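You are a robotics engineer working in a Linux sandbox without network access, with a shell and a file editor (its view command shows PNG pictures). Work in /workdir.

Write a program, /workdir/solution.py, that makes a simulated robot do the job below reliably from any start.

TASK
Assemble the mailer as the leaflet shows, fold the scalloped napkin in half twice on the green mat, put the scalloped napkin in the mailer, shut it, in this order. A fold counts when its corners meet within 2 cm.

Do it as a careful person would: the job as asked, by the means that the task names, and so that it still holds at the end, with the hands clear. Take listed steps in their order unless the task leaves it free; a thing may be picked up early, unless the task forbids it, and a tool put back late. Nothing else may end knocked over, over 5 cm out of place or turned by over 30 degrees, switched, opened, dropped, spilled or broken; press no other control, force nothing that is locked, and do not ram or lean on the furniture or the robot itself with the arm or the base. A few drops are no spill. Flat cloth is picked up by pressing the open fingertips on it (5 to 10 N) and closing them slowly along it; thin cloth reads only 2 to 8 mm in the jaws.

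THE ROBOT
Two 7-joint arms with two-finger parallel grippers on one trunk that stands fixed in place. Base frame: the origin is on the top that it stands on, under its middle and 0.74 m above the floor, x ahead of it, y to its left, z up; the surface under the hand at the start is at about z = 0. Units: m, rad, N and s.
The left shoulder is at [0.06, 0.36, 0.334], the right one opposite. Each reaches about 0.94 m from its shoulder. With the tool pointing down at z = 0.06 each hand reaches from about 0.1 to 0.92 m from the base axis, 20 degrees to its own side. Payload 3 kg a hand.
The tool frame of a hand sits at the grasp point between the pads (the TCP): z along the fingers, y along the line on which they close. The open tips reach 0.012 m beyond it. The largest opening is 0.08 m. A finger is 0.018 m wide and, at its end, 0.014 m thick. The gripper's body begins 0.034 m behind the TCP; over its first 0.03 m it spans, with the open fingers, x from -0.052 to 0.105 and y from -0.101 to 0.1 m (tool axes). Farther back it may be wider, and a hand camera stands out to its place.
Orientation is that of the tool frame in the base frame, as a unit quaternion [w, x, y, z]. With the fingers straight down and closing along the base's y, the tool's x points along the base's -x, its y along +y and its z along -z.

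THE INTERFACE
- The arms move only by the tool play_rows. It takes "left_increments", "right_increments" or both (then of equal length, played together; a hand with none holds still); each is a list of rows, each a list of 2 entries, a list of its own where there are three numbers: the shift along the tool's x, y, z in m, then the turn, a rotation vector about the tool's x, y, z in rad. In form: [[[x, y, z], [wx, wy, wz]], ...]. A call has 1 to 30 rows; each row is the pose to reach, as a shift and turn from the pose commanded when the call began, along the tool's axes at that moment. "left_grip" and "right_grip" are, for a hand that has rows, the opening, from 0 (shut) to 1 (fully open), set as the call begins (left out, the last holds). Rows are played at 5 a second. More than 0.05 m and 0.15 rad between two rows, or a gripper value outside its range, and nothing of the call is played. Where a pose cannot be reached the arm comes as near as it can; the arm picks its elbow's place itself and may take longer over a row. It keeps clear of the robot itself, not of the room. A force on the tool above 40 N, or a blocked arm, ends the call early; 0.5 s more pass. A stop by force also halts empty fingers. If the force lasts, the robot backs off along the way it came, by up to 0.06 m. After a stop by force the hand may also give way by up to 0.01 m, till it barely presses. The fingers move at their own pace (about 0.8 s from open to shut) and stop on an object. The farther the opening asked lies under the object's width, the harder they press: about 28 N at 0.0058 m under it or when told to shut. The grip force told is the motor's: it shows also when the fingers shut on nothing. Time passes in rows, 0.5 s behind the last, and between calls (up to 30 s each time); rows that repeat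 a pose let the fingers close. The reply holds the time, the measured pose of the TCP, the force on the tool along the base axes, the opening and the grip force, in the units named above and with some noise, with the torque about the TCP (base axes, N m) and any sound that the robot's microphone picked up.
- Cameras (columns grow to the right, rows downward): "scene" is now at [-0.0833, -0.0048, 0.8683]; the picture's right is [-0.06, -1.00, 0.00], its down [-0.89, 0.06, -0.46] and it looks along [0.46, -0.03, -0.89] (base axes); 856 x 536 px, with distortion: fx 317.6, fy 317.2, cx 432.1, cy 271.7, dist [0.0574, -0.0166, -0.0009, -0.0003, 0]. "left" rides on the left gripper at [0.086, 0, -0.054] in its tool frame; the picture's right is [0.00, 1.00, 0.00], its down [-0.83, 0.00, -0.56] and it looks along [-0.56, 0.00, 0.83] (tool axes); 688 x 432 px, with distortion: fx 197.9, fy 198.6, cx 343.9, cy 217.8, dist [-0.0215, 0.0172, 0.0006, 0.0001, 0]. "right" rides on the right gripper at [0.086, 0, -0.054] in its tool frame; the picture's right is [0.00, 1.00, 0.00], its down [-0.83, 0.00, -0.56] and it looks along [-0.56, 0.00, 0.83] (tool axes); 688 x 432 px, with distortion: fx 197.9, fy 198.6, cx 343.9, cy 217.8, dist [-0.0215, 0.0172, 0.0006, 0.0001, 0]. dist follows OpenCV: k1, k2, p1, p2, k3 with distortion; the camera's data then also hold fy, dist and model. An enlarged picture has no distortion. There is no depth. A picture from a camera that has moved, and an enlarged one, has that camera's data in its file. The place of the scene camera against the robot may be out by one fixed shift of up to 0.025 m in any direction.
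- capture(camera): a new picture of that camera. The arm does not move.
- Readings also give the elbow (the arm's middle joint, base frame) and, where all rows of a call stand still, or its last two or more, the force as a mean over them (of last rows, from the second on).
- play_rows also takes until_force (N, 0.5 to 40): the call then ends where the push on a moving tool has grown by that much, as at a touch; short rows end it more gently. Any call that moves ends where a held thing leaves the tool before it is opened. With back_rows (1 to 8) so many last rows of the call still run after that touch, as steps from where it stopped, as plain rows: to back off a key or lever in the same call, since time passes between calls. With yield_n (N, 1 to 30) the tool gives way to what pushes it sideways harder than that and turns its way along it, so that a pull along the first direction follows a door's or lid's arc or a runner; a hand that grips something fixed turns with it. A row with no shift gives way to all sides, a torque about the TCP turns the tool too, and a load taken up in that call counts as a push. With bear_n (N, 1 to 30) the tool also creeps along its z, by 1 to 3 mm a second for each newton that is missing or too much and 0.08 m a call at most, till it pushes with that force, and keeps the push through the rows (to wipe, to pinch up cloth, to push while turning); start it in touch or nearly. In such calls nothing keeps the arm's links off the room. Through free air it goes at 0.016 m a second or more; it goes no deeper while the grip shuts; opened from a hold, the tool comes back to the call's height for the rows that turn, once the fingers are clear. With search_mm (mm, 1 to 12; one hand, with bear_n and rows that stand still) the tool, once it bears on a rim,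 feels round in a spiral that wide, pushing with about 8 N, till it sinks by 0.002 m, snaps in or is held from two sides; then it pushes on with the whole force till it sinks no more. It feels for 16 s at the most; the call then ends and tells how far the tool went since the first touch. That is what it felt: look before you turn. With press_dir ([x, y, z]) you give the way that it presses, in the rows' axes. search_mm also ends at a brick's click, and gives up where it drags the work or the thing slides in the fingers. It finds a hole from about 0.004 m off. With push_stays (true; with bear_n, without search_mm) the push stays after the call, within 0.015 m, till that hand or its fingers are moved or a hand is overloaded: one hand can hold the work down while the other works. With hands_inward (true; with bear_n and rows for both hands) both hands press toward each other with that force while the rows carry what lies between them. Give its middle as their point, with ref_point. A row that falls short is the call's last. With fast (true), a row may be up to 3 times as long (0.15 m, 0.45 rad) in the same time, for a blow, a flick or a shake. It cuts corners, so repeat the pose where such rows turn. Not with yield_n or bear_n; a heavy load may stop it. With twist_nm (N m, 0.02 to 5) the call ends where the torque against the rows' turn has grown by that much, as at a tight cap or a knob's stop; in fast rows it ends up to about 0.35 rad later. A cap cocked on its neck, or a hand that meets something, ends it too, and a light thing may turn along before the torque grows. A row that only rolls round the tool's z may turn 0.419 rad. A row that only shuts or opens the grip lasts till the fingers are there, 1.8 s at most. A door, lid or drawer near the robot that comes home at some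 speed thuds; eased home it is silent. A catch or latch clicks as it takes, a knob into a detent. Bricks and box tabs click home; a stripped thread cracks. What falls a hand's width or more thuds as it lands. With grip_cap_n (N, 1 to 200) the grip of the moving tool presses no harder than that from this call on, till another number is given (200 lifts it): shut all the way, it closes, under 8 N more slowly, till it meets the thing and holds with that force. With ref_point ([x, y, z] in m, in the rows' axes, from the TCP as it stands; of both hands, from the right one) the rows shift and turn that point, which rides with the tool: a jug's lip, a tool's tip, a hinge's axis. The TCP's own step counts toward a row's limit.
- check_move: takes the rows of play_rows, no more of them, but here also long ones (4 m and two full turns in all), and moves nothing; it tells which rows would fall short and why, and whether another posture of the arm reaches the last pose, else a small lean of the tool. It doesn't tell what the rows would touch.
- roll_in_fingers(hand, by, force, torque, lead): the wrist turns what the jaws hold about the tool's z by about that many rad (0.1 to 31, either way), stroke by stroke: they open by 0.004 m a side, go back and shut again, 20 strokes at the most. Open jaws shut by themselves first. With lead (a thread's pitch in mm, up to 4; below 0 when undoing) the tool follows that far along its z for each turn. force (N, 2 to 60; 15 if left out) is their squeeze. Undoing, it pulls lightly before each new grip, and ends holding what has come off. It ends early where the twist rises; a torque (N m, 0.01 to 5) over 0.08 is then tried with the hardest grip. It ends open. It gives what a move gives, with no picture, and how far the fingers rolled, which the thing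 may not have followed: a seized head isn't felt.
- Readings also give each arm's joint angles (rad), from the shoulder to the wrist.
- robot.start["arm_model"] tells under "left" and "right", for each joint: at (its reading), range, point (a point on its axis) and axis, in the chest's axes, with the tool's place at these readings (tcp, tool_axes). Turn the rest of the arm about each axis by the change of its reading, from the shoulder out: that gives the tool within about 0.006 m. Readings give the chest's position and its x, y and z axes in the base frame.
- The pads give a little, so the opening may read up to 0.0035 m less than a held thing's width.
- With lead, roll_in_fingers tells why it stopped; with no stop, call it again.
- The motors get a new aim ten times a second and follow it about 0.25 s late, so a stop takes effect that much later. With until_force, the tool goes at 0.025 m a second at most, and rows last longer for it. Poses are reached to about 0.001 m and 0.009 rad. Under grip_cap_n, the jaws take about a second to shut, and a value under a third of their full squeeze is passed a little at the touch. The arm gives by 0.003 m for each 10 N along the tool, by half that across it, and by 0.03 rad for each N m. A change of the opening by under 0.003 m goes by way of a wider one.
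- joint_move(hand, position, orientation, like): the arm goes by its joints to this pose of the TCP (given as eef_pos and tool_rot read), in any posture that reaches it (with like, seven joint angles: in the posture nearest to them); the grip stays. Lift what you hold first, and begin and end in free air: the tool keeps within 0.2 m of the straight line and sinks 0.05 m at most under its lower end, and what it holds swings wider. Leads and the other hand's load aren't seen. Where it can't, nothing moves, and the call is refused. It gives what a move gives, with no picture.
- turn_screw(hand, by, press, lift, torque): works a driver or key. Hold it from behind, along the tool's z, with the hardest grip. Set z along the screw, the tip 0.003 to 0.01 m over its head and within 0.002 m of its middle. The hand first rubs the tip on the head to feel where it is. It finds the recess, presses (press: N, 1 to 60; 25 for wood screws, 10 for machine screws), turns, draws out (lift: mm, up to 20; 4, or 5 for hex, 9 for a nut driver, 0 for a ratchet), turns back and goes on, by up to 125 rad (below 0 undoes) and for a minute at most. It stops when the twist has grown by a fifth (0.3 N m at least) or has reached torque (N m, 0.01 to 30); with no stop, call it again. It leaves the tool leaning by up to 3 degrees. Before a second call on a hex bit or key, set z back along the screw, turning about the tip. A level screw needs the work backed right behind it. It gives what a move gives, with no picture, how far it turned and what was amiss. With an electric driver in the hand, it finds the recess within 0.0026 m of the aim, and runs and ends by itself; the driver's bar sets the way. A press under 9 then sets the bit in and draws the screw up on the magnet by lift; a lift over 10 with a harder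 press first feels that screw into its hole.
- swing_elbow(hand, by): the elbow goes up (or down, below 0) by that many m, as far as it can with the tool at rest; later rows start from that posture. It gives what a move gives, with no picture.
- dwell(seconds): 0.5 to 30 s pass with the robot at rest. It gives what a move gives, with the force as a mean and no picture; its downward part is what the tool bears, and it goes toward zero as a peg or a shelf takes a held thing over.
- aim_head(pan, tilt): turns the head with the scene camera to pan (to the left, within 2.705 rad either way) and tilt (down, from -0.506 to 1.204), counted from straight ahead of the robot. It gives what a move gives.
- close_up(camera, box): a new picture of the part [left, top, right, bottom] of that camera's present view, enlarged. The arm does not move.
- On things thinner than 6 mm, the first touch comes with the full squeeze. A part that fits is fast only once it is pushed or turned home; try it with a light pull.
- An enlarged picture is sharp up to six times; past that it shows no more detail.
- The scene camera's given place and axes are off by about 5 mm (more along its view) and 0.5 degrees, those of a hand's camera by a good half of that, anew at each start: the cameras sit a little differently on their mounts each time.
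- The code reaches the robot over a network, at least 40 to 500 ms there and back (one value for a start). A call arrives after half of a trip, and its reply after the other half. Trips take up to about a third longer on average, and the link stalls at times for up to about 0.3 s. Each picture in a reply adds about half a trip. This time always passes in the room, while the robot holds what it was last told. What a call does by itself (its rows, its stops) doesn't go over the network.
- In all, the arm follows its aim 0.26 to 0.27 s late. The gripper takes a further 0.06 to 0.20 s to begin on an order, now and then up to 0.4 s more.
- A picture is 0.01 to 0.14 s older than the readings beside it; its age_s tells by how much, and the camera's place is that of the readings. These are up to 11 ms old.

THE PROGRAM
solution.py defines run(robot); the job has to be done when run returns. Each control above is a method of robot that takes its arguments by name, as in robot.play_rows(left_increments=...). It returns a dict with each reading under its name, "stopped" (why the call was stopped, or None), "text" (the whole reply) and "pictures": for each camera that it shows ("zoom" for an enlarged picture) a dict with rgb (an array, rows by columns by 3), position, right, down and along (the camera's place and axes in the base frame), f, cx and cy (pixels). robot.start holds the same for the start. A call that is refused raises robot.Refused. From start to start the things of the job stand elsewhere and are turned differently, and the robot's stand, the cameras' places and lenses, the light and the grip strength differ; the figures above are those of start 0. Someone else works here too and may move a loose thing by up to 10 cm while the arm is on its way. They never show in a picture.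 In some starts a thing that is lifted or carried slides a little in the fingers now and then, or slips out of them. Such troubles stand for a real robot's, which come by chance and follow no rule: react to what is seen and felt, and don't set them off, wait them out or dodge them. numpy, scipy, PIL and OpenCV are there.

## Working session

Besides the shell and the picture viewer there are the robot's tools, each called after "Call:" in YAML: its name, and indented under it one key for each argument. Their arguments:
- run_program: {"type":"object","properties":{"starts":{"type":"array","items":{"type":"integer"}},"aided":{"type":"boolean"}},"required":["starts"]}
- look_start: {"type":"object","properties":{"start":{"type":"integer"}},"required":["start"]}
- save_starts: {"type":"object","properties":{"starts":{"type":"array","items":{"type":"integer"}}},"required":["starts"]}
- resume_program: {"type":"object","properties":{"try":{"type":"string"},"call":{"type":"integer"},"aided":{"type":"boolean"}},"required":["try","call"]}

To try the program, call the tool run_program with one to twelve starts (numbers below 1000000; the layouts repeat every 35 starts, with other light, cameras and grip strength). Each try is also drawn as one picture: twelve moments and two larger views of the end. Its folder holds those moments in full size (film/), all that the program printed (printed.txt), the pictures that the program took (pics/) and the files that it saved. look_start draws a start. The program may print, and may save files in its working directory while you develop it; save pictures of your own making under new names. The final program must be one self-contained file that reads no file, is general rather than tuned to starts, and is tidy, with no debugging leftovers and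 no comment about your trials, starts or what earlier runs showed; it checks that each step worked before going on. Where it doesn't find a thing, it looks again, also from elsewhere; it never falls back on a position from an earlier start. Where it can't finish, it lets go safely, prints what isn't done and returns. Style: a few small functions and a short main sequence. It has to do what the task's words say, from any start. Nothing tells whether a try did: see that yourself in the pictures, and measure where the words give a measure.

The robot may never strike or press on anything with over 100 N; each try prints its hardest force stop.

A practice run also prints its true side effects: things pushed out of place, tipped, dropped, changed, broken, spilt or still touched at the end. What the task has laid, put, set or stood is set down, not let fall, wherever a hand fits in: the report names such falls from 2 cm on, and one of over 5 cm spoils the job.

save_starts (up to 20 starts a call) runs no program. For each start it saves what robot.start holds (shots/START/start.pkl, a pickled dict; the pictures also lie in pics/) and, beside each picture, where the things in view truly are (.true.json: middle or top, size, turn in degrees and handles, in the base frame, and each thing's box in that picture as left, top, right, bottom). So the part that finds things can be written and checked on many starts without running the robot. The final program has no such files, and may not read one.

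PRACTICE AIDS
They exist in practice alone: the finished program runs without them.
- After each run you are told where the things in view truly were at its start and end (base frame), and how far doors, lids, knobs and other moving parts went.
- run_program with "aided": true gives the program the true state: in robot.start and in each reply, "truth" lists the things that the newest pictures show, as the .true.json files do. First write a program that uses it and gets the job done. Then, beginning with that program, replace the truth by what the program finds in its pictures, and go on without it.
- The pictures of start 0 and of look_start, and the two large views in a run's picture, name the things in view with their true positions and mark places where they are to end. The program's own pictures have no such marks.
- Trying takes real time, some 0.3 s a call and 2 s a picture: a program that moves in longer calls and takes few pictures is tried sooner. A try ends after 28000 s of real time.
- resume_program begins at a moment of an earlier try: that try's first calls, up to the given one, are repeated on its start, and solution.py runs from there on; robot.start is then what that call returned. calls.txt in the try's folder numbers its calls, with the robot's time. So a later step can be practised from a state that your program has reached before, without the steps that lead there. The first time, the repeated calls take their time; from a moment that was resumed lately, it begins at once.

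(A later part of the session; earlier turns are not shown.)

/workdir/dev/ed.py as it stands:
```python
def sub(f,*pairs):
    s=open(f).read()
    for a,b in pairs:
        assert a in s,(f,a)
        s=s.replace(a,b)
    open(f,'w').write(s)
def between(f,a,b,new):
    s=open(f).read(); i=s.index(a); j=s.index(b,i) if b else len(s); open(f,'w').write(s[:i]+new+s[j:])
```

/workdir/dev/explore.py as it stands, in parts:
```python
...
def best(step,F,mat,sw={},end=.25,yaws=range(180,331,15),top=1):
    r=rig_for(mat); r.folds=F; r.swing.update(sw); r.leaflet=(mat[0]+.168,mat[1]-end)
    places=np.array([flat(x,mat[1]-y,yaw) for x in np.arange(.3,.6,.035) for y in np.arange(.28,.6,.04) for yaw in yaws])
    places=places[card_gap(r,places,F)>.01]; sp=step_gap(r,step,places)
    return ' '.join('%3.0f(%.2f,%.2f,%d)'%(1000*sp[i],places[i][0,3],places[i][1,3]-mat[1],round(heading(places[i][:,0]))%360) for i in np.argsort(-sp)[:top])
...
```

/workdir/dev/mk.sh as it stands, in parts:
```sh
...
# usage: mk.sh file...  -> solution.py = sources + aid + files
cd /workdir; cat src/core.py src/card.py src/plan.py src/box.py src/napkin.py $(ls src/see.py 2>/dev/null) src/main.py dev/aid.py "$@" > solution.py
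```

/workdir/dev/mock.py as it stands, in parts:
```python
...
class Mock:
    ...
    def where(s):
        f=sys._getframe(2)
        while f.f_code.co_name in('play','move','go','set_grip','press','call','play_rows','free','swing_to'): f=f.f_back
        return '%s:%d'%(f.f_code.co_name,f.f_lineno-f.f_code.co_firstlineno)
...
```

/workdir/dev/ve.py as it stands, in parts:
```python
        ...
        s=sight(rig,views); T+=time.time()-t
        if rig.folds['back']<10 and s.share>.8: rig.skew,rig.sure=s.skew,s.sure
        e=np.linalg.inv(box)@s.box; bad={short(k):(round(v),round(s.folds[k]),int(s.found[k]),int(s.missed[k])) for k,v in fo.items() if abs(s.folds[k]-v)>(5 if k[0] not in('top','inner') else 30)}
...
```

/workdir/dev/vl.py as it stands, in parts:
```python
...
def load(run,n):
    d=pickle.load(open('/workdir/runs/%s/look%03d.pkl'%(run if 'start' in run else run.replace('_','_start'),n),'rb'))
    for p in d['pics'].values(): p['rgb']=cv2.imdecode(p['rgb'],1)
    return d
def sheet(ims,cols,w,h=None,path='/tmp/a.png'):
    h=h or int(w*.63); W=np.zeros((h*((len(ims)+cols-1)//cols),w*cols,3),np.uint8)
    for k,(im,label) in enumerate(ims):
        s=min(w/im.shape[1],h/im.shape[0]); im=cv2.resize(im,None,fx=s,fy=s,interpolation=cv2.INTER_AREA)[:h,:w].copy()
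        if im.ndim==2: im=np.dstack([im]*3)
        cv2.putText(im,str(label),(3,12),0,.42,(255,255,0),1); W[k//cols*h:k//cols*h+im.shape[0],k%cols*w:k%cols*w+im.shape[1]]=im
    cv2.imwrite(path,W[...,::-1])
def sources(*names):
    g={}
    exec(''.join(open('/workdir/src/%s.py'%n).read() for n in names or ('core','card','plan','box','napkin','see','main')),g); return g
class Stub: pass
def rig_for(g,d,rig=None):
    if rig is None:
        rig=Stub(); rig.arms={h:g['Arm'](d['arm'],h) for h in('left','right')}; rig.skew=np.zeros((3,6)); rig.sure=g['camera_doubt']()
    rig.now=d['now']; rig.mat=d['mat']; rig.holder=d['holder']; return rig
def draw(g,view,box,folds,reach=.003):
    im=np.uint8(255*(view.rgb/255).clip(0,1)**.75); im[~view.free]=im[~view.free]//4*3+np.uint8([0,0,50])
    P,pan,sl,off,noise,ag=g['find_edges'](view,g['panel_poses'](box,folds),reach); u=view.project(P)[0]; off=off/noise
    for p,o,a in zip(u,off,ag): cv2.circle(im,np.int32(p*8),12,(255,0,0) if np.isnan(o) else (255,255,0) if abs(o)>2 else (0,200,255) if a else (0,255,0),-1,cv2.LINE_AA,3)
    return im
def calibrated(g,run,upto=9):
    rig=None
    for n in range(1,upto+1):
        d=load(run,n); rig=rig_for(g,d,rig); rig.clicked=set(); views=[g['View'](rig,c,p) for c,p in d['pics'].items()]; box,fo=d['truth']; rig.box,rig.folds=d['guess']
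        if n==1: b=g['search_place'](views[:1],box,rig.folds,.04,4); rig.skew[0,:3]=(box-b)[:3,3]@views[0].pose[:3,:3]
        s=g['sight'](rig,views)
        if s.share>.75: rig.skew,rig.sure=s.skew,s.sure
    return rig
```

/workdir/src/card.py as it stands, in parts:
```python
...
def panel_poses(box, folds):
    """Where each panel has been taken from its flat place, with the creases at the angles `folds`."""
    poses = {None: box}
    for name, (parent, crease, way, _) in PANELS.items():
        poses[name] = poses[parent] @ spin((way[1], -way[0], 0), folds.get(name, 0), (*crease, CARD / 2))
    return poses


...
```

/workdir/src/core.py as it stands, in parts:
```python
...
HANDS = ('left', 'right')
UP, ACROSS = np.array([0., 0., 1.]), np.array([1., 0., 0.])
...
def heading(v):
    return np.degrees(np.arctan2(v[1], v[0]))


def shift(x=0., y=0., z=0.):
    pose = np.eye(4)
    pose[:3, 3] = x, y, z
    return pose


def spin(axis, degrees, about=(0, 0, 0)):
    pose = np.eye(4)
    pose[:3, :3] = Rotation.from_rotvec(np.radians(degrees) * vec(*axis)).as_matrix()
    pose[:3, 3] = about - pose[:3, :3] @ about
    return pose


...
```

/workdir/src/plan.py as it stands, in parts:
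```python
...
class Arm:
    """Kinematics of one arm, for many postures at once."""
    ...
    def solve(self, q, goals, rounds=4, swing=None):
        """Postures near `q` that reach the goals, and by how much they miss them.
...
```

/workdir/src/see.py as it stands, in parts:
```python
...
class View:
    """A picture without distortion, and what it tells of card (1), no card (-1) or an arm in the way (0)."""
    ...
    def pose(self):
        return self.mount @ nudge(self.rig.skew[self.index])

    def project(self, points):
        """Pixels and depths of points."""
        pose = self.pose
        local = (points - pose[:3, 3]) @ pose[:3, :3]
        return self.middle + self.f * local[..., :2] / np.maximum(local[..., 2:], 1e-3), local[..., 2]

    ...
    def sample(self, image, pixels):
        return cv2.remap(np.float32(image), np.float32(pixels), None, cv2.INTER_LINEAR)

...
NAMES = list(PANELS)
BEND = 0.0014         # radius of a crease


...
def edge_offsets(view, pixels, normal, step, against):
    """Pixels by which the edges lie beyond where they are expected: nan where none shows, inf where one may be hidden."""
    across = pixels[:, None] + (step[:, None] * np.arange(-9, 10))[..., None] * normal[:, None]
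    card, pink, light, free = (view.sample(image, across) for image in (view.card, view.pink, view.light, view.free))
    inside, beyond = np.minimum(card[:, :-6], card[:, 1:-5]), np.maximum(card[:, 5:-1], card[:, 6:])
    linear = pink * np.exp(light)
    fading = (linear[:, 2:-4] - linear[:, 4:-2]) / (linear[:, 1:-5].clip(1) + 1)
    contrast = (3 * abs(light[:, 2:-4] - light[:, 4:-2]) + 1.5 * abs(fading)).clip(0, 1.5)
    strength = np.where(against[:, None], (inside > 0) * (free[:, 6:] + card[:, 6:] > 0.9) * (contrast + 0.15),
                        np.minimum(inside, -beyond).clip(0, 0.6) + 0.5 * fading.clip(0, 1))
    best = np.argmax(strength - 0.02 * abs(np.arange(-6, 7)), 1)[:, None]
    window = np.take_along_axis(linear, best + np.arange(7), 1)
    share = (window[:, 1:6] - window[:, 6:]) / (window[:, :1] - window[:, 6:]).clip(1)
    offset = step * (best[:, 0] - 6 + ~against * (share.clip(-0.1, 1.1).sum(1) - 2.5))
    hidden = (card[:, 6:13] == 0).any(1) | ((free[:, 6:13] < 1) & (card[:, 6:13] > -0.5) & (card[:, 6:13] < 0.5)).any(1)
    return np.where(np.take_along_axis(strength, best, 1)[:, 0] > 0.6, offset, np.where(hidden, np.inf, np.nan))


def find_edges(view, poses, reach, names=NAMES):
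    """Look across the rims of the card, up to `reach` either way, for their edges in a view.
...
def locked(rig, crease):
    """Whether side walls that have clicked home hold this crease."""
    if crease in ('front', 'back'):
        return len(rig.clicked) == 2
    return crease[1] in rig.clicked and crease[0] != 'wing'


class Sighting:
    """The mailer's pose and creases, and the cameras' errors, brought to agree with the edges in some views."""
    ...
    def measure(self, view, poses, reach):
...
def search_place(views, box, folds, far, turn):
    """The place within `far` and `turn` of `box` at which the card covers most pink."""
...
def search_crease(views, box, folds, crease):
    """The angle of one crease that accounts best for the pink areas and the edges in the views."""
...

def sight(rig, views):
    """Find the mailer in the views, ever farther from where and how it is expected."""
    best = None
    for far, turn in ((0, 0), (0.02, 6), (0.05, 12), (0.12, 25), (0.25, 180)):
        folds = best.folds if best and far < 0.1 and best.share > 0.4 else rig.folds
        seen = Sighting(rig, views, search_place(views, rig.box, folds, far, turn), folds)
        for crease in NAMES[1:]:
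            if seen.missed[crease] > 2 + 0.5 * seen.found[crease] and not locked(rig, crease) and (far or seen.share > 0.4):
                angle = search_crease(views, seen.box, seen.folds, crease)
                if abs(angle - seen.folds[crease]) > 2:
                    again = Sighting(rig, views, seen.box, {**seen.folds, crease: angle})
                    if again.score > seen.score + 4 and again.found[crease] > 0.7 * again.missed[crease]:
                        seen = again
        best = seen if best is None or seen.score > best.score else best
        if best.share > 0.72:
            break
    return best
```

```bash
cd /workdir; cat > /tmp/q.py <<'E'
import sys,time; sys.path.insert(0,'dev')
from vl import *
g=sources(); globals().update(g); np.set_printoptions(precision=2,suppress=True,linewidth=200)
for run in('062_8','062_22','062_12','062_24'):
    rig=calibrated(g,run,6)
    D=[load(run,n) for n in range(1,45)]; V=[[View(rig_for(g,d,rig),c,p) for c,p in d['pics'].items()] for d in D]
    for it in range(2):
        rows=[[],[],[]]
        for n,(d,vs) in enumerate(zip(D,V)):
            box,fo=d['truth']; s=Sighting.__new__(Sighting); s.box=box; poses=panel_poses(box,{**d['guess'][1],**fo})
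            for v in vs:
                sl,off,noise,w,pan,ag=s.measure(v,poses,.004); P,_,way,_,_,_=find_edges(v,poses,.004)
                if not len(P): continue
                F=np.array([poses[k] for k in NAMES])[pan]; L=np.einsum('nij,ni->nj',F[:,:3,:3],P-F[:,:3,3]); i=np.array([np.argmin(np.linalg.norm(RIM-l[:2],axis=1)+(RIM_PANEL!=p)) for l,p in zip(L,pan)])
                th=(way*F[:,:3,2]).sum(1)*np.where(L[:,2]>.001,-1,1)*.003; cr=RIM_CREASE[i]; px=v.project(P)[1]/v.f
                loc=(P-v.pose[:3,3])@v.pose[:3,:3]; wl=way@v.pose[:3,:3]; r2=(loc[:,:2]**2).sum(1)/loc[:,2]**2
                rows[v.index].append(np.c_[sl[:,-18:][:,6*v.index:6*v.index+6],px*.01,np.maximum(th,0)*~cr*.01,cr*.00001,~cr*.00001,(wl[:,:2]*loc[:,:2]).sum(1),(wl[:,:2]*loc[:,:2]).sum(1)*r2,off,noise][(w>0)&~ag])
        for i in range(3):
            A=np.concatenate(rows[i]); J,o,nz=A[:,:-2],A[:,-2],A[:,-1]; ch=np.zeros(J.shape[1])
            for k in range(4):
                w=1/nz**2/(1+((o-J@ch)/nz/2)**2)**2; ch=np.linalg.solve((J.T*w)@J+np.diag([1e5]*6+[1e-3]*4+[1e3]*2),J.T@(w*o))
            rig.skew[i]+=ch[:6]
            if it: print(run,i,(rig.skew[i]*1000).round(1),'px,cut,crease,rim',ch[6:10]*.01,'f,k',ch[10:]*1000,'mad %.2f'%(1000*np.median(abs(o-J@ch))))
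E
python3 /tmp/q.py
```

```text
062_8 0 [18.5 14.8  1.9  7.4 11.6 -1.1] px,cut,crease,rim [ 0.23 -0.12 -0.07  0.6 ] f,k [-4.76 -4.26] mad 0.49
062_8 1 [-0.9  1.2 -3.3 -3.9  3.8 -2.6] px,cut,crease,rim [0.38 0.32 0.4  0.7 ] f,k [-2.95 -1.42] mad 0.88
062_8 2 [ 0.8  2.5 -2.9  3.   6.8 -5.2] px,cut,crease,rim [ 0.53 -0.05  0.21  0.35] f,k [-1.73  1.17] mad 0.96
062_22 0 [-22.5   9.2   1.   -6.5  -5.8  -1.2] px,cut,crease,rim [ 0.37 -0.   -0.07  0.56] f,k [-2.29  3.72] mad 0.49
062_22 1 [ 0.6  2.4 -4.   2.5 -2.6  0.6] px,cut,crease,rim [ 0.66  0.2  -0.97 -0.34] f,k [ 7.66 -0.09] mad 1.04
062_22 2 [-1.1 -0.6 -0.3 -2.4 -2.1  4. ] px,cut,crease,rim [ 0.71  0.03 -0.5  -0.01] f,k [-3.89 -0.95] mad 0.72
062_12 0 [12.3 -1.8  3.4  1.8  2.7  0.5] px,cut,crease,rim [ 0.3  -0.03 -0.33  0.22] f,k [-1.92  6.41] mad 0.36
062_12 1 [ 0.7  0.6  1.3 -3.5  6.3 -7.1] px,cut,crease,rim [0.37 0.4  0.22 0.28] f,k [-4.11 -1.41] mad 0.83
062_12 2 [ 0.  -2.1  0.2  3.5  0.3 -3.9] px,cut,crease,rim [ 0.7  -0.05 -0.44 -0.04] f,k [-0.85  1.1 ] mad 0.81
062_24 0 [21.5  9.3 11.5  6.4 -1.2 -4.3] px,cut,crease,rim [ 0.4  -0.09 -0.16  0.4 ] f,k [1.77 5.09] mad 0.51
062_24 1 [-1.5  2.4 -8.1  0.5  2.4  1. ] px,cut,crease,rim [0.12 0.22 0.72 0.89] f,k [-0.66 -0.06] mad 0.92
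062_24 2 [ 1.4 -1.4 -2.2 -0.2  1.8 -2.3] px,cut,crease,rim [ 0.43  0.16 -0.02  0.26] f,k [0.37 0.91] mad 0.96
```

```bash
cd /workdir; python3 - <<'E'
import sys; sys.path.insert(0,'dev')
from ed import *
sub('src/see.py',("    offset = step * (best[:, 0] - 6 + ~against * (share.clip(-0.1, 1.1).sum(1) - 2.5))\n","    offset = step * (best[:, 0] - 6 + ~against * (share.clip(-0.1, 1.1).sum(1) - 2.5)) - BLOOM * ~against\n"),
("BEND = 0.0014         # radius of a crease\n","BEND = 0.0012         # radius of a crease\nBLOOM = 0.6           # pixels by which the card's colour spreads in a picture\n"))
sub('dev/ve.py',("if rig.folds['back']<10 and s.share>.8","if (rig.folds['back']<10 or '-a' in args) and s.share>.8"))
E
for o in "" -a; do python3 dev/ve.py $o 062_12 062_8 062_22 062_24 062_0 062_4 062_20 062_33 062_14 062_13| grep ==; done
```

```text
== 062_12 rms [0.6 0.7 0.2] median [0.3 0.6 0.1] 0.20s/look
== 062_8 rms [1.1 1.4 0.2] median [0.8 1.1 0.1] 0.21s/look
== 062_22 rms [0.8 0.9 0.2] median [0.5 0.7 0.1] 0.14s/look
== 062_24 rms [3.9 1.9 0.9] median [0.5 0.4 0.2] 0.55s/look
== 062_0 rms [0.7 0.5 0.2] median [0.3 0.4 0.1] 0.26s/look
== 062_4 rms [0.3 0.9 0.1] median [0.3 0.9 0.1] 0.10s/look
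== 062_20 rms [0.8 1.1 0.2] median [0.4 0.8 0.1] 0.46s/look
== 062_33 rms [0.3 0.3 0.1] median [0.2 0.3 0.1] 0.17s/look
== 062_14 rms [0.4 0.3 0.1] median [0.4 0.2 0.1] 0.42s/look
== 062_13 rms [0.7 0.4 0.1] median [0.5 0.3 0.1] 0.12s/look
== 062_12 rms [0.5 0.6 0.1] median [0.3 0.4 0.1] 0.20s/look
== 062_8 rms [1.1 1.4 0.2] median [0.9 0.9 0.1] 0.24s/look
== 062_22 rms [0.8 0.8 0.2] median [0.4 0.7 0.1] 0.13s/look
== 062_24 rms [5.  0.8 0.3] median [0.5 0.4 0.2] 0.53s/look
== 062_0 rms [0.7 0.5 0.1] median [0.3 0.4 0.1] 0.25s/look
== 062_4 rms [0.3 0.9 0.1] median [0.3 0.9 0.1] 0.08s/look
== 062_20 rms [0.8 1.1 0.2] median [0.4 0.9 0.1] 0.41s/look
== 062_33 rms [0.3 0.3 0.1] median [0.2 0.3 0.1] 0.17s/look
== 062_14 rms [0.4 0.3 0.1] median [0.4 0.2 0.1] 0.38s/look
== 062_13 rms [0.7 0.4 0.1] median [0.5 0.3 0.1] 0.12s/look
```

```bash
cd /workdir; python3 dev/ve.py -a 062_24 -d 28 | grep "^28"; grep -n "close_side\|look 2[789]" runs/062_start24/log.txt | sed -n 1,24p | cut -c1-200
```

```text
28 achie close_side [-33.1   0.9] -1.2 doubt 1.3 share 0.22 {F:(48,75,32,99),lf:(93,87,13,6),lo:(51,106,50,24),lt:(52,0,30,15)}
228:== close_side ('left', -1) [0.007 0.028] ('right', 1) [(0.43, -0.38, 280)]
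232:   look 27 moved 5mm 1.6deg 
233:== close_side ('left', -1) [0.028] None []
234:-- close_side('left', -1) at call 272
236:#274 422s close_side:19  R[0,-1,17] w3.0 
237:#275 423s close_side:19  L[0,-1,-1] w0.0 R[1,0,15] w3.0 
238:#276 425s close_side:20  M=(427,-346,20,282,8) F=81 ro=6 
239:#277 427s close_side:21  M=(428,-353,9,282,5) ro=1 lo=9 lt=10 li=10 L[0,9,1] w0.0 R[-1,-9,-1] w3.0 
240:#278 429s close_side:22  M=(428,-350,2,281,0) F=85 lo=14 L[-1,7,2] w0.0 R[0,-7,14] w2.9 
241:#279 434s close_side:23  lo=45 L[-1,2,2] w0.0 R[1,-6,15] w2.9 
242:#280 436s close_side:24  M=(429,-350,2,281,0) lo=82 lt=7 li=6 L[1,1,1] w49.1 R[0,-6,14] w2.9 
243:#281 438s close_side:25  B=70 lf=147 lb=110 lo=94 lt=45 li=12 L[-2,4,2] w48.7 R[0,-6,16] w2.9 
244:#282 439s close_side:26  B=74 lf=144 lb=112 lt=55 L[-2,3,6] w49.3 R[0,-5,14] w2.9 
245:#283 441s close_side:27  lf=109 lb=109 lo=92 lt=81 L[-5,13,30] w33.7 R[2,-5,13] w2.9 
246:#284 442s close_side:29  lf=106 lb=101 lo=87 lt=88 L[2,-5,22] w37.4 R[4,-5,16] w3.0 
247:#285 444s close_side:30  lf=109 lb=115 lo=92 lt=90 li=-2 L[-2,9,30] w0.2 R[1,-5,14] w2.9 
249:#287 447s close_side:32  lf=102 lb=103 lo=81 lt=94 li=6 L[1,2,28] w25.3 R[1,-5,14] w2.9 
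250:#288 449s close_side:29  lf=94 lb=97 lt=91 L[-1,0,3] w27.1 R[-1,-1,0] w2.9 stopped in row 3 (left hand): the force on the tool passed its limit at 44 N (the readings
251:#289 450s close_side:29  lf=92 lt=94 L[-2,4,40] w27.1 R[0,-5,18] w2.9 
252:#290 451s close_side:29  M=(429,-349,2,281,0) lf=90 lb=94 lt=91 li=8 L[1,0,4] w27.1 R[0,-2,-1] w2.9 stopped in row 2 (left hand): the force on the tool passed its limit at 40 N (the readings
255:   look 28 moved 29mm 4.1deg 
256:== close_side ('left', -1) [0.026] None []
262:   look 29 moved 0mm 0.1deg 
263:-- close_side('left', -1) at call 303
```

View /tmp/a.png

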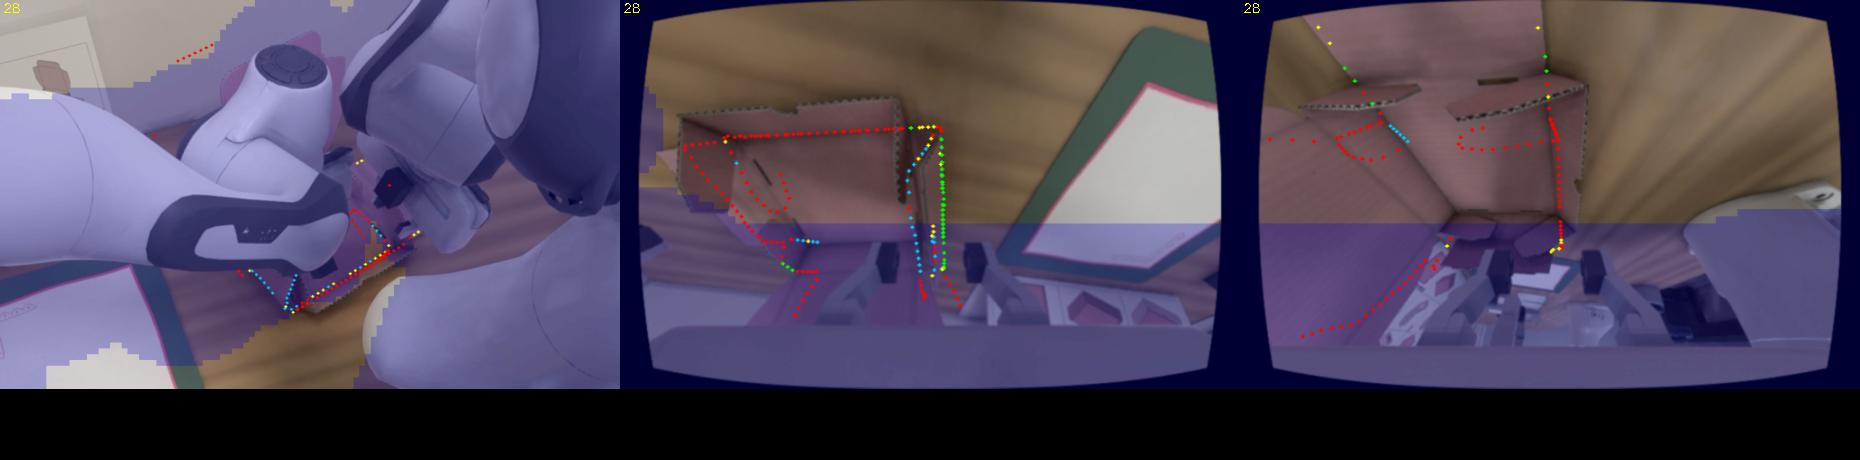

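```bash
cd /workdir; python3 - <<'E'
import sys; sys.path.insert(0,'dev')
from ed import *
between('src/see.py','def sight(',None,'''def refold(rig, views, seen, creases):
    """Try other angles for `creases`, and for those whose rims do not show where they should."""
    for crease in NAMES[1:]:
        if not locked(rig, crease) and (crease in creases or seen.missed[crease] > 2 + 0.5 * seen.found[crease]):
            angle = search_crease(views, seen.box, seen.folds, crease)
            if abs(angle - seen.folds[crease]) > 2:
                again = Sighting(rig, views, seen.box, {**seen.folds, crease: angle})
                if again.score > seen.score + 4 and again.found[crease] > 0.7 * again.missed[crease]:
                    seen = again
    return seen


def sight(rig, views, creases):
    """Find the mailer in the views, ever farther from where and how it is expected."""
    best = refold(rig, views, Sighting(rig, views, rig.box, rig.folds), creases)
    for far, turn in ((0.02, 6), (0.05, 12), (0.12, 25), (0.25, 180)):
        if best.share > 0.72:
            break
        for folds in (rig.folds, rig.seen)[:1 + bool(creases)]:
            seen = Sighting(rig, views, search_place(views, rig.box, folds, far, turn), folds)
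            if seen.share > 0.3:
                best = max(best, refold(rig, views, seen, creases), key=lambda seen: seen.score)
    return best
''')
open('dev/ve.py','w').write('''"""vision evaluation on saved looks: ve.py run...  [-v] [-d n,n] [-move|-fail|-early]"""
import sys,time; sys.path.insert(0,'/workdir/dev')
from vl import *
g=sources(); globals().update(g); np.set_printoptions(precision=1,suppress=True,linewidth=200)
def short(k): return k[0].upper() if isinstance(k,str) else 'rl'[k[1]<0]+k[0][0]
args=sys.argv[1:]; show=[int(x) for x in args[args.index('-d')+1].split(',')] if '-d' in args else []; ims=[]; rnd=np.random.default_rng(1)
for run in [a for a in args if '_' in a]:
    rig=None; E=[]; T=0; N=len(glob.glob('/workdir/runs/%s/look*.pkl'%run.replace('_','_start'))); last=None
    for n in range(1,N+1):
        d=load(run,n); rig=rig_for(g,d,rig); t=time.time(); views=[View(rig,c,p) for c,p in d['pics'].items()]
        box,fo=d['truth']; rig.box,rig.folds=d['guess'][0],dict(d['guess'][1]); rig.seen=last or dict(rig.folds); last={**rig.folds,**fo}
        rig.clicked={k for k in(1,-1) if last[('inner',k)]>95}; rig.folds.update({(a,k):v for k in rig.clicked for a,v in(('outer',89.5),('top',79),('inner',100))})
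        if (run,n)==('062_24',28): rig.folds.update({'front':52,('outer',-1):50,('top',-1):45})
        if n>6 and '-move' in args and not d['holder']: rig.box=shift(*rnd.uniform(-.07,.07,2))@rig.box@spin(UP,rnd.uniform(-15,15))
        if n>6 and '-fail' in args and n<N:
            nx=load(run,n+1)['guess'][1]; rig.seen=dict(rig.folds); rig.folds.update({k:v for k,v in nx.items() if abs(v-last[k])>15 and k[0] not in('outer','top','inner')})
        if n>6 and '-early' in args: rig.folds.update({k:v for k,v in rig.seen.items() if not locked(rig,k)})
        if n==1:
            b=search_place(views[:1],box,rig.folds,.04,4); rig.skew[0,:3]=(box-b)[:3,3]@views[0].pose[:3,:3]
        ch=[k for k in NAMES[1:] if abs(rig.folds[k]-rig.seen[k])>8 and not locked(rig,k)]
        s=sight(rig,views,ch); T+=time.time()-t
        if s.share>.8: rig.skew,rig.sure=s.skew,s.sure
        e=np.linalg.inv(box)@s.box; bad={short(k):(round(v),round(s.folds[k]),int(s.found[k]),int(s.missed[k])) for k,v in fo.items() if abs(s.folds[k]-v)>(8 if k[0] not in('top','inner') else 30) or k in ch and (s.found[k]<5 or s.found[k]<s.missed[k])}
        E.append((*e[:2,3]*1000,heading(e[:,0])))
        if '-v' in args or n>5 and(bad or np.hypot(*E[-1][:2])>3 or abs(E[-1][2])>1 or s.share<.72 or s.doubt>.0015):
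            print(n,d['where'][:5],d['step'][:10],e[:2,3]*1000,'%.1f'%E[-1][2],'doubt %.1f share %.2f'%(1000*s.doubt,s.share),str(bad).replace(' ','').replace("'",''))
        if n in show: rig.skew,k=s.skew,rig.skew; ims+=[(draw(g,v,s.box,s.folds),n) for v in views]; rig.skew=k
    E=np.array(E[5:]); print('==',run,'rms',np.sqrt((E**2).mean(0)),'%.2fs/look'%(T/n))
if ims: sheet(ims,3,520,380)
''')
sub('dev/vl.py',("s=g['sight'](rig,views)","rig.seen=rig.folds; s=g['sight'](rig,views,[])"))
E
(python3 dev/ve.py 062_12 062_8 062_22 062_24 > /tmp/o1; python3 dev/ve.py -fail 062_12 062_8 062_22 062_24 >/tmp/o2) & python3 dev/ve.py -move 062_12 062_8 062_22 > /tmp/o3; wait; cat /tmp/o1; echo FAIL; cat /tmp/o2; echo MOVE; cat /tmp/o3
```

```text
== 062_12 rms [0.5 0.5 0.1] 0.26s/look
== 062_8 rms [1.1 1.3 0.2] 0.28s/look
47 achie shut_lid [0.2 0. ] -0.0 doubt 0.8 share 0.85 {T:(86,109,22,0)}
== 062_22 rms [0.8 0.8 0.2] 0.24s/look
39 achie fold_tuck [-1.5 -0.5] -0.2 doubt 0.7 share 0.88 {T:(56,65,43,15)}
== 062_24 rms [0.7 0.8 0.2] 0.43s/look
FAIL
34 appro fold_wing [-0. -0.] 0.2 doubt 0.6 share 0.95 {T:(1,12,16,14)}
35 achie fold_wing [-0.2 -0.2] -0.2 doubt 0.6 share 0.88 {T:(1,3,18,19)}
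== 062_12 rms [0.5 0.5 0.1] 0.39s/look
25 achie fold_ears [-0.9  0. ] 0.1 doubt 0.6 share 0.84 {rf:(88,78,12,2)}
37 move_ fold_tuck [-1.5  0.6] 0.0 doubt 0.6 share 0.90 {T:(-4,7,16,5)}
47 achie shut_lid [ 0.2 -2.6] -0.4 doubt 1.0 share 0.75 {T:(25,90,1,1)}
== 062_8 rms [1.  1.3 0.2] 0.35s/look
22 move_ fold_ears [-0.   1.5] 0.3 doubt 0.6 share 0.90 {F:(84,94,95,12)}
== 062_22 rms [0.8 0.8 0.2] 0.35s/look
24 move_ fold_ears [ 1.  -0.4] -0.2 doubt 0.9 share 0.88 {F:(84,65,27,20)}
33 achie close_side [0.6 0.6] -0.1 doubt 0.7 share 0.86 {rw:(0,30,2,0)}
38 achie fold_wing [-0.8 -1.1] -0.2 doubt 0.7 share 0.87 {T:(1,3,16,18)}
39 achie fold_tuck [-1.6  0. ] -0.4 doubt 0.7 share 0.91 {rw:(58,40,22,17)}
48 achie shut_lid [ 0.8 -1. ] -0.1 doubt 1.0 share 0.81 {T:(27,90,0,1)}
== 062_24 rms [0.7 0.8 0.3] 0.45s/look
MOVE
44 shut_ shut_lid [ 0.5 -0.6] -0.1 doubt 0.6 share 0.96 {lw:(87,72,35,4)}
== 062_12 rms [0.5 0.6 0.1] 1.53s/look
46 shut_ shut_lid [ 1.  -1.1] 0.0 doubt 0.7 share 0.95 {rw:(87,64,29,5)}
== 062_8 rms [1.  1.3 0.2] 1.36s/look
47 achie shut_lid [0.2 0.1] 0.0 doubt 0.8 share 0.85 {T:(86,109,22,0)}
== 062_22 rms [0.8 0.8 0.2] 1.17s/look
```

```bash
cd /workdir; python3 - <<'E'
import sys; sys.path.insert(0,'dev')
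from vl import *
import json
g=sources(); globals().update(g); np.set_printoptions(precision=2,suppress=True,linewidth=200)
ims=[]
for st in range(35):
    s=pickle.load(open(f'shots/{st}/start.pkl','rb')); T={}
    for f in glob.glob(f'shots/{st}/pics/*.true.json'): T.update({t['name']:t for t in json.load(open(f))['things']})
    m=T['green mat']; l=T['mailer leaflet']; c=np.array(T['scalloped napkin']['own_corners'])
    print(st,np.array(s['left_eef_pos']),np.array(s['right_eef_pos']),m['top'][:2],m.get('yaw'),'leaf',np.array(l['centre'][:2])-m['top'][:2],l.get('yaw'),'nap %.0f'%heading(c[2]+c[3]-c[0]-c[1]),np.array(s['head pan, tilt']))
    rig=Stub(); rig.arms={h:Arm(s,h) for h in HANDS}; rig.now=s; rig.skew=np.zeros((3,6)); v=View(rig,'scene',s['pictures']['scene'])
    X,Y=np.mgrid[.75:.1:-.003,.6:-.7:-.003]; u=v.project(np.dstack([X,Y,0*X]))[0]; im=np.uint8(255*(v.sample(v.rgb,u)/255).clip(0,1)**.7); ims.append((im,st))
sheet(ims[:18],3,434,217)
E
```

```text
0 [0.65 0.08 0.25] [ 0.43 -0.35  0.31] [0.37, 0.08] -90.0 leaf [ 0.28 -0.02] -90.0 nap 1 [-0.06  1.09]
1 [ 0.55 -0.08  0.27] [ 0.36 -0.39  0.34] [0.37, 0.03] -90.0 leaf [0.26 0.04] -91.0 nap 1 [-0.32  1.1 ]
2 [0.57 0.25 0.25] [ 0.45 -0.28  0.25] [0.37, 0.18] -90.0 leaf [0.26 0.04] -88.0 nap 1 [0.01 1.1 ]
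3 [0.51 0.25 0.28] [ 0.48 -0.27  0.27] [0.37, 0.18] -90.0 leaf [0.27 0.02] -91.0 nap 1 [0.09 1.1 ]
4 [0.56 0.07 0.28] [ 0.54 -0.37  0.29] [0.32, 0.13] -90.0 leaf [ 0.27 -0.01] -89.0 nap 1 [0.02 1.05]
5 [0.63 0.2  0.31] [ 0.56 -0.39  0.29] [0.37, 0.13] -90.0 leaf [0.27 0.  ] -88.0 nap 1 [0.06 1.1 ]
6 [0.49 0.01 0.3 ] [ 0.44 -0.35  0.32] [0.32, 0.08] -90.0 leaf [ 0.28 -0.07] -90.0 nap 1 [0.03 1.15]
7 [0.57 0.15 0.28] [ 0.49 -0.35  0.3 ] [0.32, 0.13] -90.0 leaf [0.26 0.04] -87.0 nap 1 [0.07 1.13]
8 [0.61 0.34 0.29] [ 0.53 -0.25  0.24] [0.37, 0.23] -90.0 leaf [0.26 0.01] -88.0 nap 1 [0.19 1.07]
9 [0.6  0.04 0.29] [ 0.45 -0.5   0.31] [0.32, 0.13] -90.0 leaf [ 0.27 -0.  ] -91.0 nap 1 [-0.14  1.09]
10 [0.63 0.23 0.23] [ 0.48 -0.29  0.28] [0.37, 0.18] -90.0 leaf [0.26 0.05] -87.0 nap 1 [-0.17  1.1 ]
11 [0.55 0.08 0.32] [ 0.47 -0.35  0.29] [0.32, 0.13] -90.0 leaf [ 0.26 -0.01] -91.0 nap 1 [-0.17  1.16]
12 [0.56 0.19 0.34] [ 0.44 -0.27  0.34] [0.37, 0.18] -90.0 leaf [0.27 0.03] -88.0 nap 1 [-0.11  1.09]
13 [0.62 0.14 0.33] [ 0.52 -0.34  0.25] [0.32, 0.13] -90.0 leaf [0.26 0.04] -89.0 nap 1 [-0.09  1.08]
14 [0.5  0.17 0.33] [ 0.6  -0.26  0.32] [0.37, 0.18] -90.0 leaf [0.27 0.07] -90.0 nap 1 [0.17 1.13]
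15 [0.6  0.05 0.29] [ 0.42 -0.45  0.33] [0.37, 0.08] -90.0 leaf [0.27 0.03] -89.0 nap 1 [-0.13  1.08]
16 [0.63 0.21 0.3 ] [ 0.59 -0.28  0.27] [0.37, 0.18] -90.0 leaf [0.26 0.02] -87.0 nap 1 [-0.11  1.1 ]
17 [0.61 0.09 0.34] [ 0.58 -0.34  0.26] [0.32, 0.13] -90.0 leaf [0.26 0.05] -86.0 nap 1 [0.01 1.13]
18 [0.55 0.09 0.32] [ 0.55 -0.38  0.25] [0.37, 0.18] -90.0 leaf [0.26 0.02] -89.0 nap 1 [-0.2   1.04]
19 [ 0.6  -0.04  0.31] [ 0.52 -0.43  0.23] [0.37, 0.08] -90.0 leaf [0.27 0.03] -90.0 nap 1 [-0.1  1.1]
20 [ 0.52 -0.05  0.34] [ 0.45 -0.48  0.34] [0.32, 0.03] -90.0 leaf [0.27 0.02] -90.0 nap 1 [-0.43  1.11]
21 [ 0.56 -0.04  0.33] [ 0.4  -0.48  0.27] [0.37, 0.08] -90.0 leaf [0.26 0.03] -90.0 nap 1 [-0.35  1.16]
22 [0.52 0.28 0.25] [ 0.6  -0.18  0.28] [0.37, 0.28] -90.0 leaf [0.27 0.  ] -89.0 nap 1 [0.06 1.14]
23 [0.55 0.14 0.3 ] [ 0.51 -0.31  0.33] [0.37, 0.18] -90.0 leaf [0.26 0.07] -87.0 nap 1 [-0.04  1.13]
24 [0.58 0.01 0.32] [ 0.42 -0.45  0.24] [0.37, 0.03] -90.0 leaf [0.28 0.05] -89.0 nap 1 [-0.35  1.13]
25 [0.57 0.1  0.24] [ 0.4  -0.36  0.24] [0.37, 0.08] -90.0 leaf [0.27 0.04] -89.0 nap 1 [-0.02  1.11]
26 [0.59 0.12 0.25] [ 0.57 -0.34  0.33] [0.32, 0.13] -90.0 leaf [0.27 0.04] -88.0 nap 1 [-0.01  1.08]
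27 [0.55 0.41 0.34] [ 0.62 -0.18  0.28] [0.37, 0.23] -90.0 leaf [0.27 0.04] -89.0 nap 1 [0.28 1.09]
28 [0.61 0.14 0.34] [ 0.6  -0.35  0.33] [0.37, 0.18] -90.0 leaf [0.27 0.05] -89.0 nap 1 [-0.01  1.12]
29 [0.53 0.09 0.33] [ 0.55 -0.36  0.33] [0.37, 0.13] -90.0 leaf [0.26 0.01] -89.0 nap 1 [0.02 1.09]
30 [0.55 0.17 0.31] [ 0.53 -0.37  0.32] [0.37, 0.18] -90.0 leaf [0.26 0.07] -86.0 nap 1 [-0.14  1.06]
31 [0.61 0.19 0.34] [ 0.45 -0.31  0.27] [0.37, 0.18] -90.0 leaf [0.27 0.01] -92.0 nap 1 [-0.25  1.12]
32 [0.65 0.18 0.24] [ 0.43 -0.29  0.26] [0.37, 0.18] -90.0 leaf [0.27 0.02] -92.0 nap 1 [-0.28  1.16]
33 [0.55 0.24 0.33] [ 0.5  -0.29  0.23] [0.37, 0.18] -90.0 leaf [0.26 0.  ] -86.0 nap 1 [-0.14  1.07]
34 [0.46 0.15 0.24] [ 0.52 -0.41  0.27] [0.32, 0.13] -90.0 leaf [0.26 0.02] -87.0 nap 1 [0.01 1.11]
```

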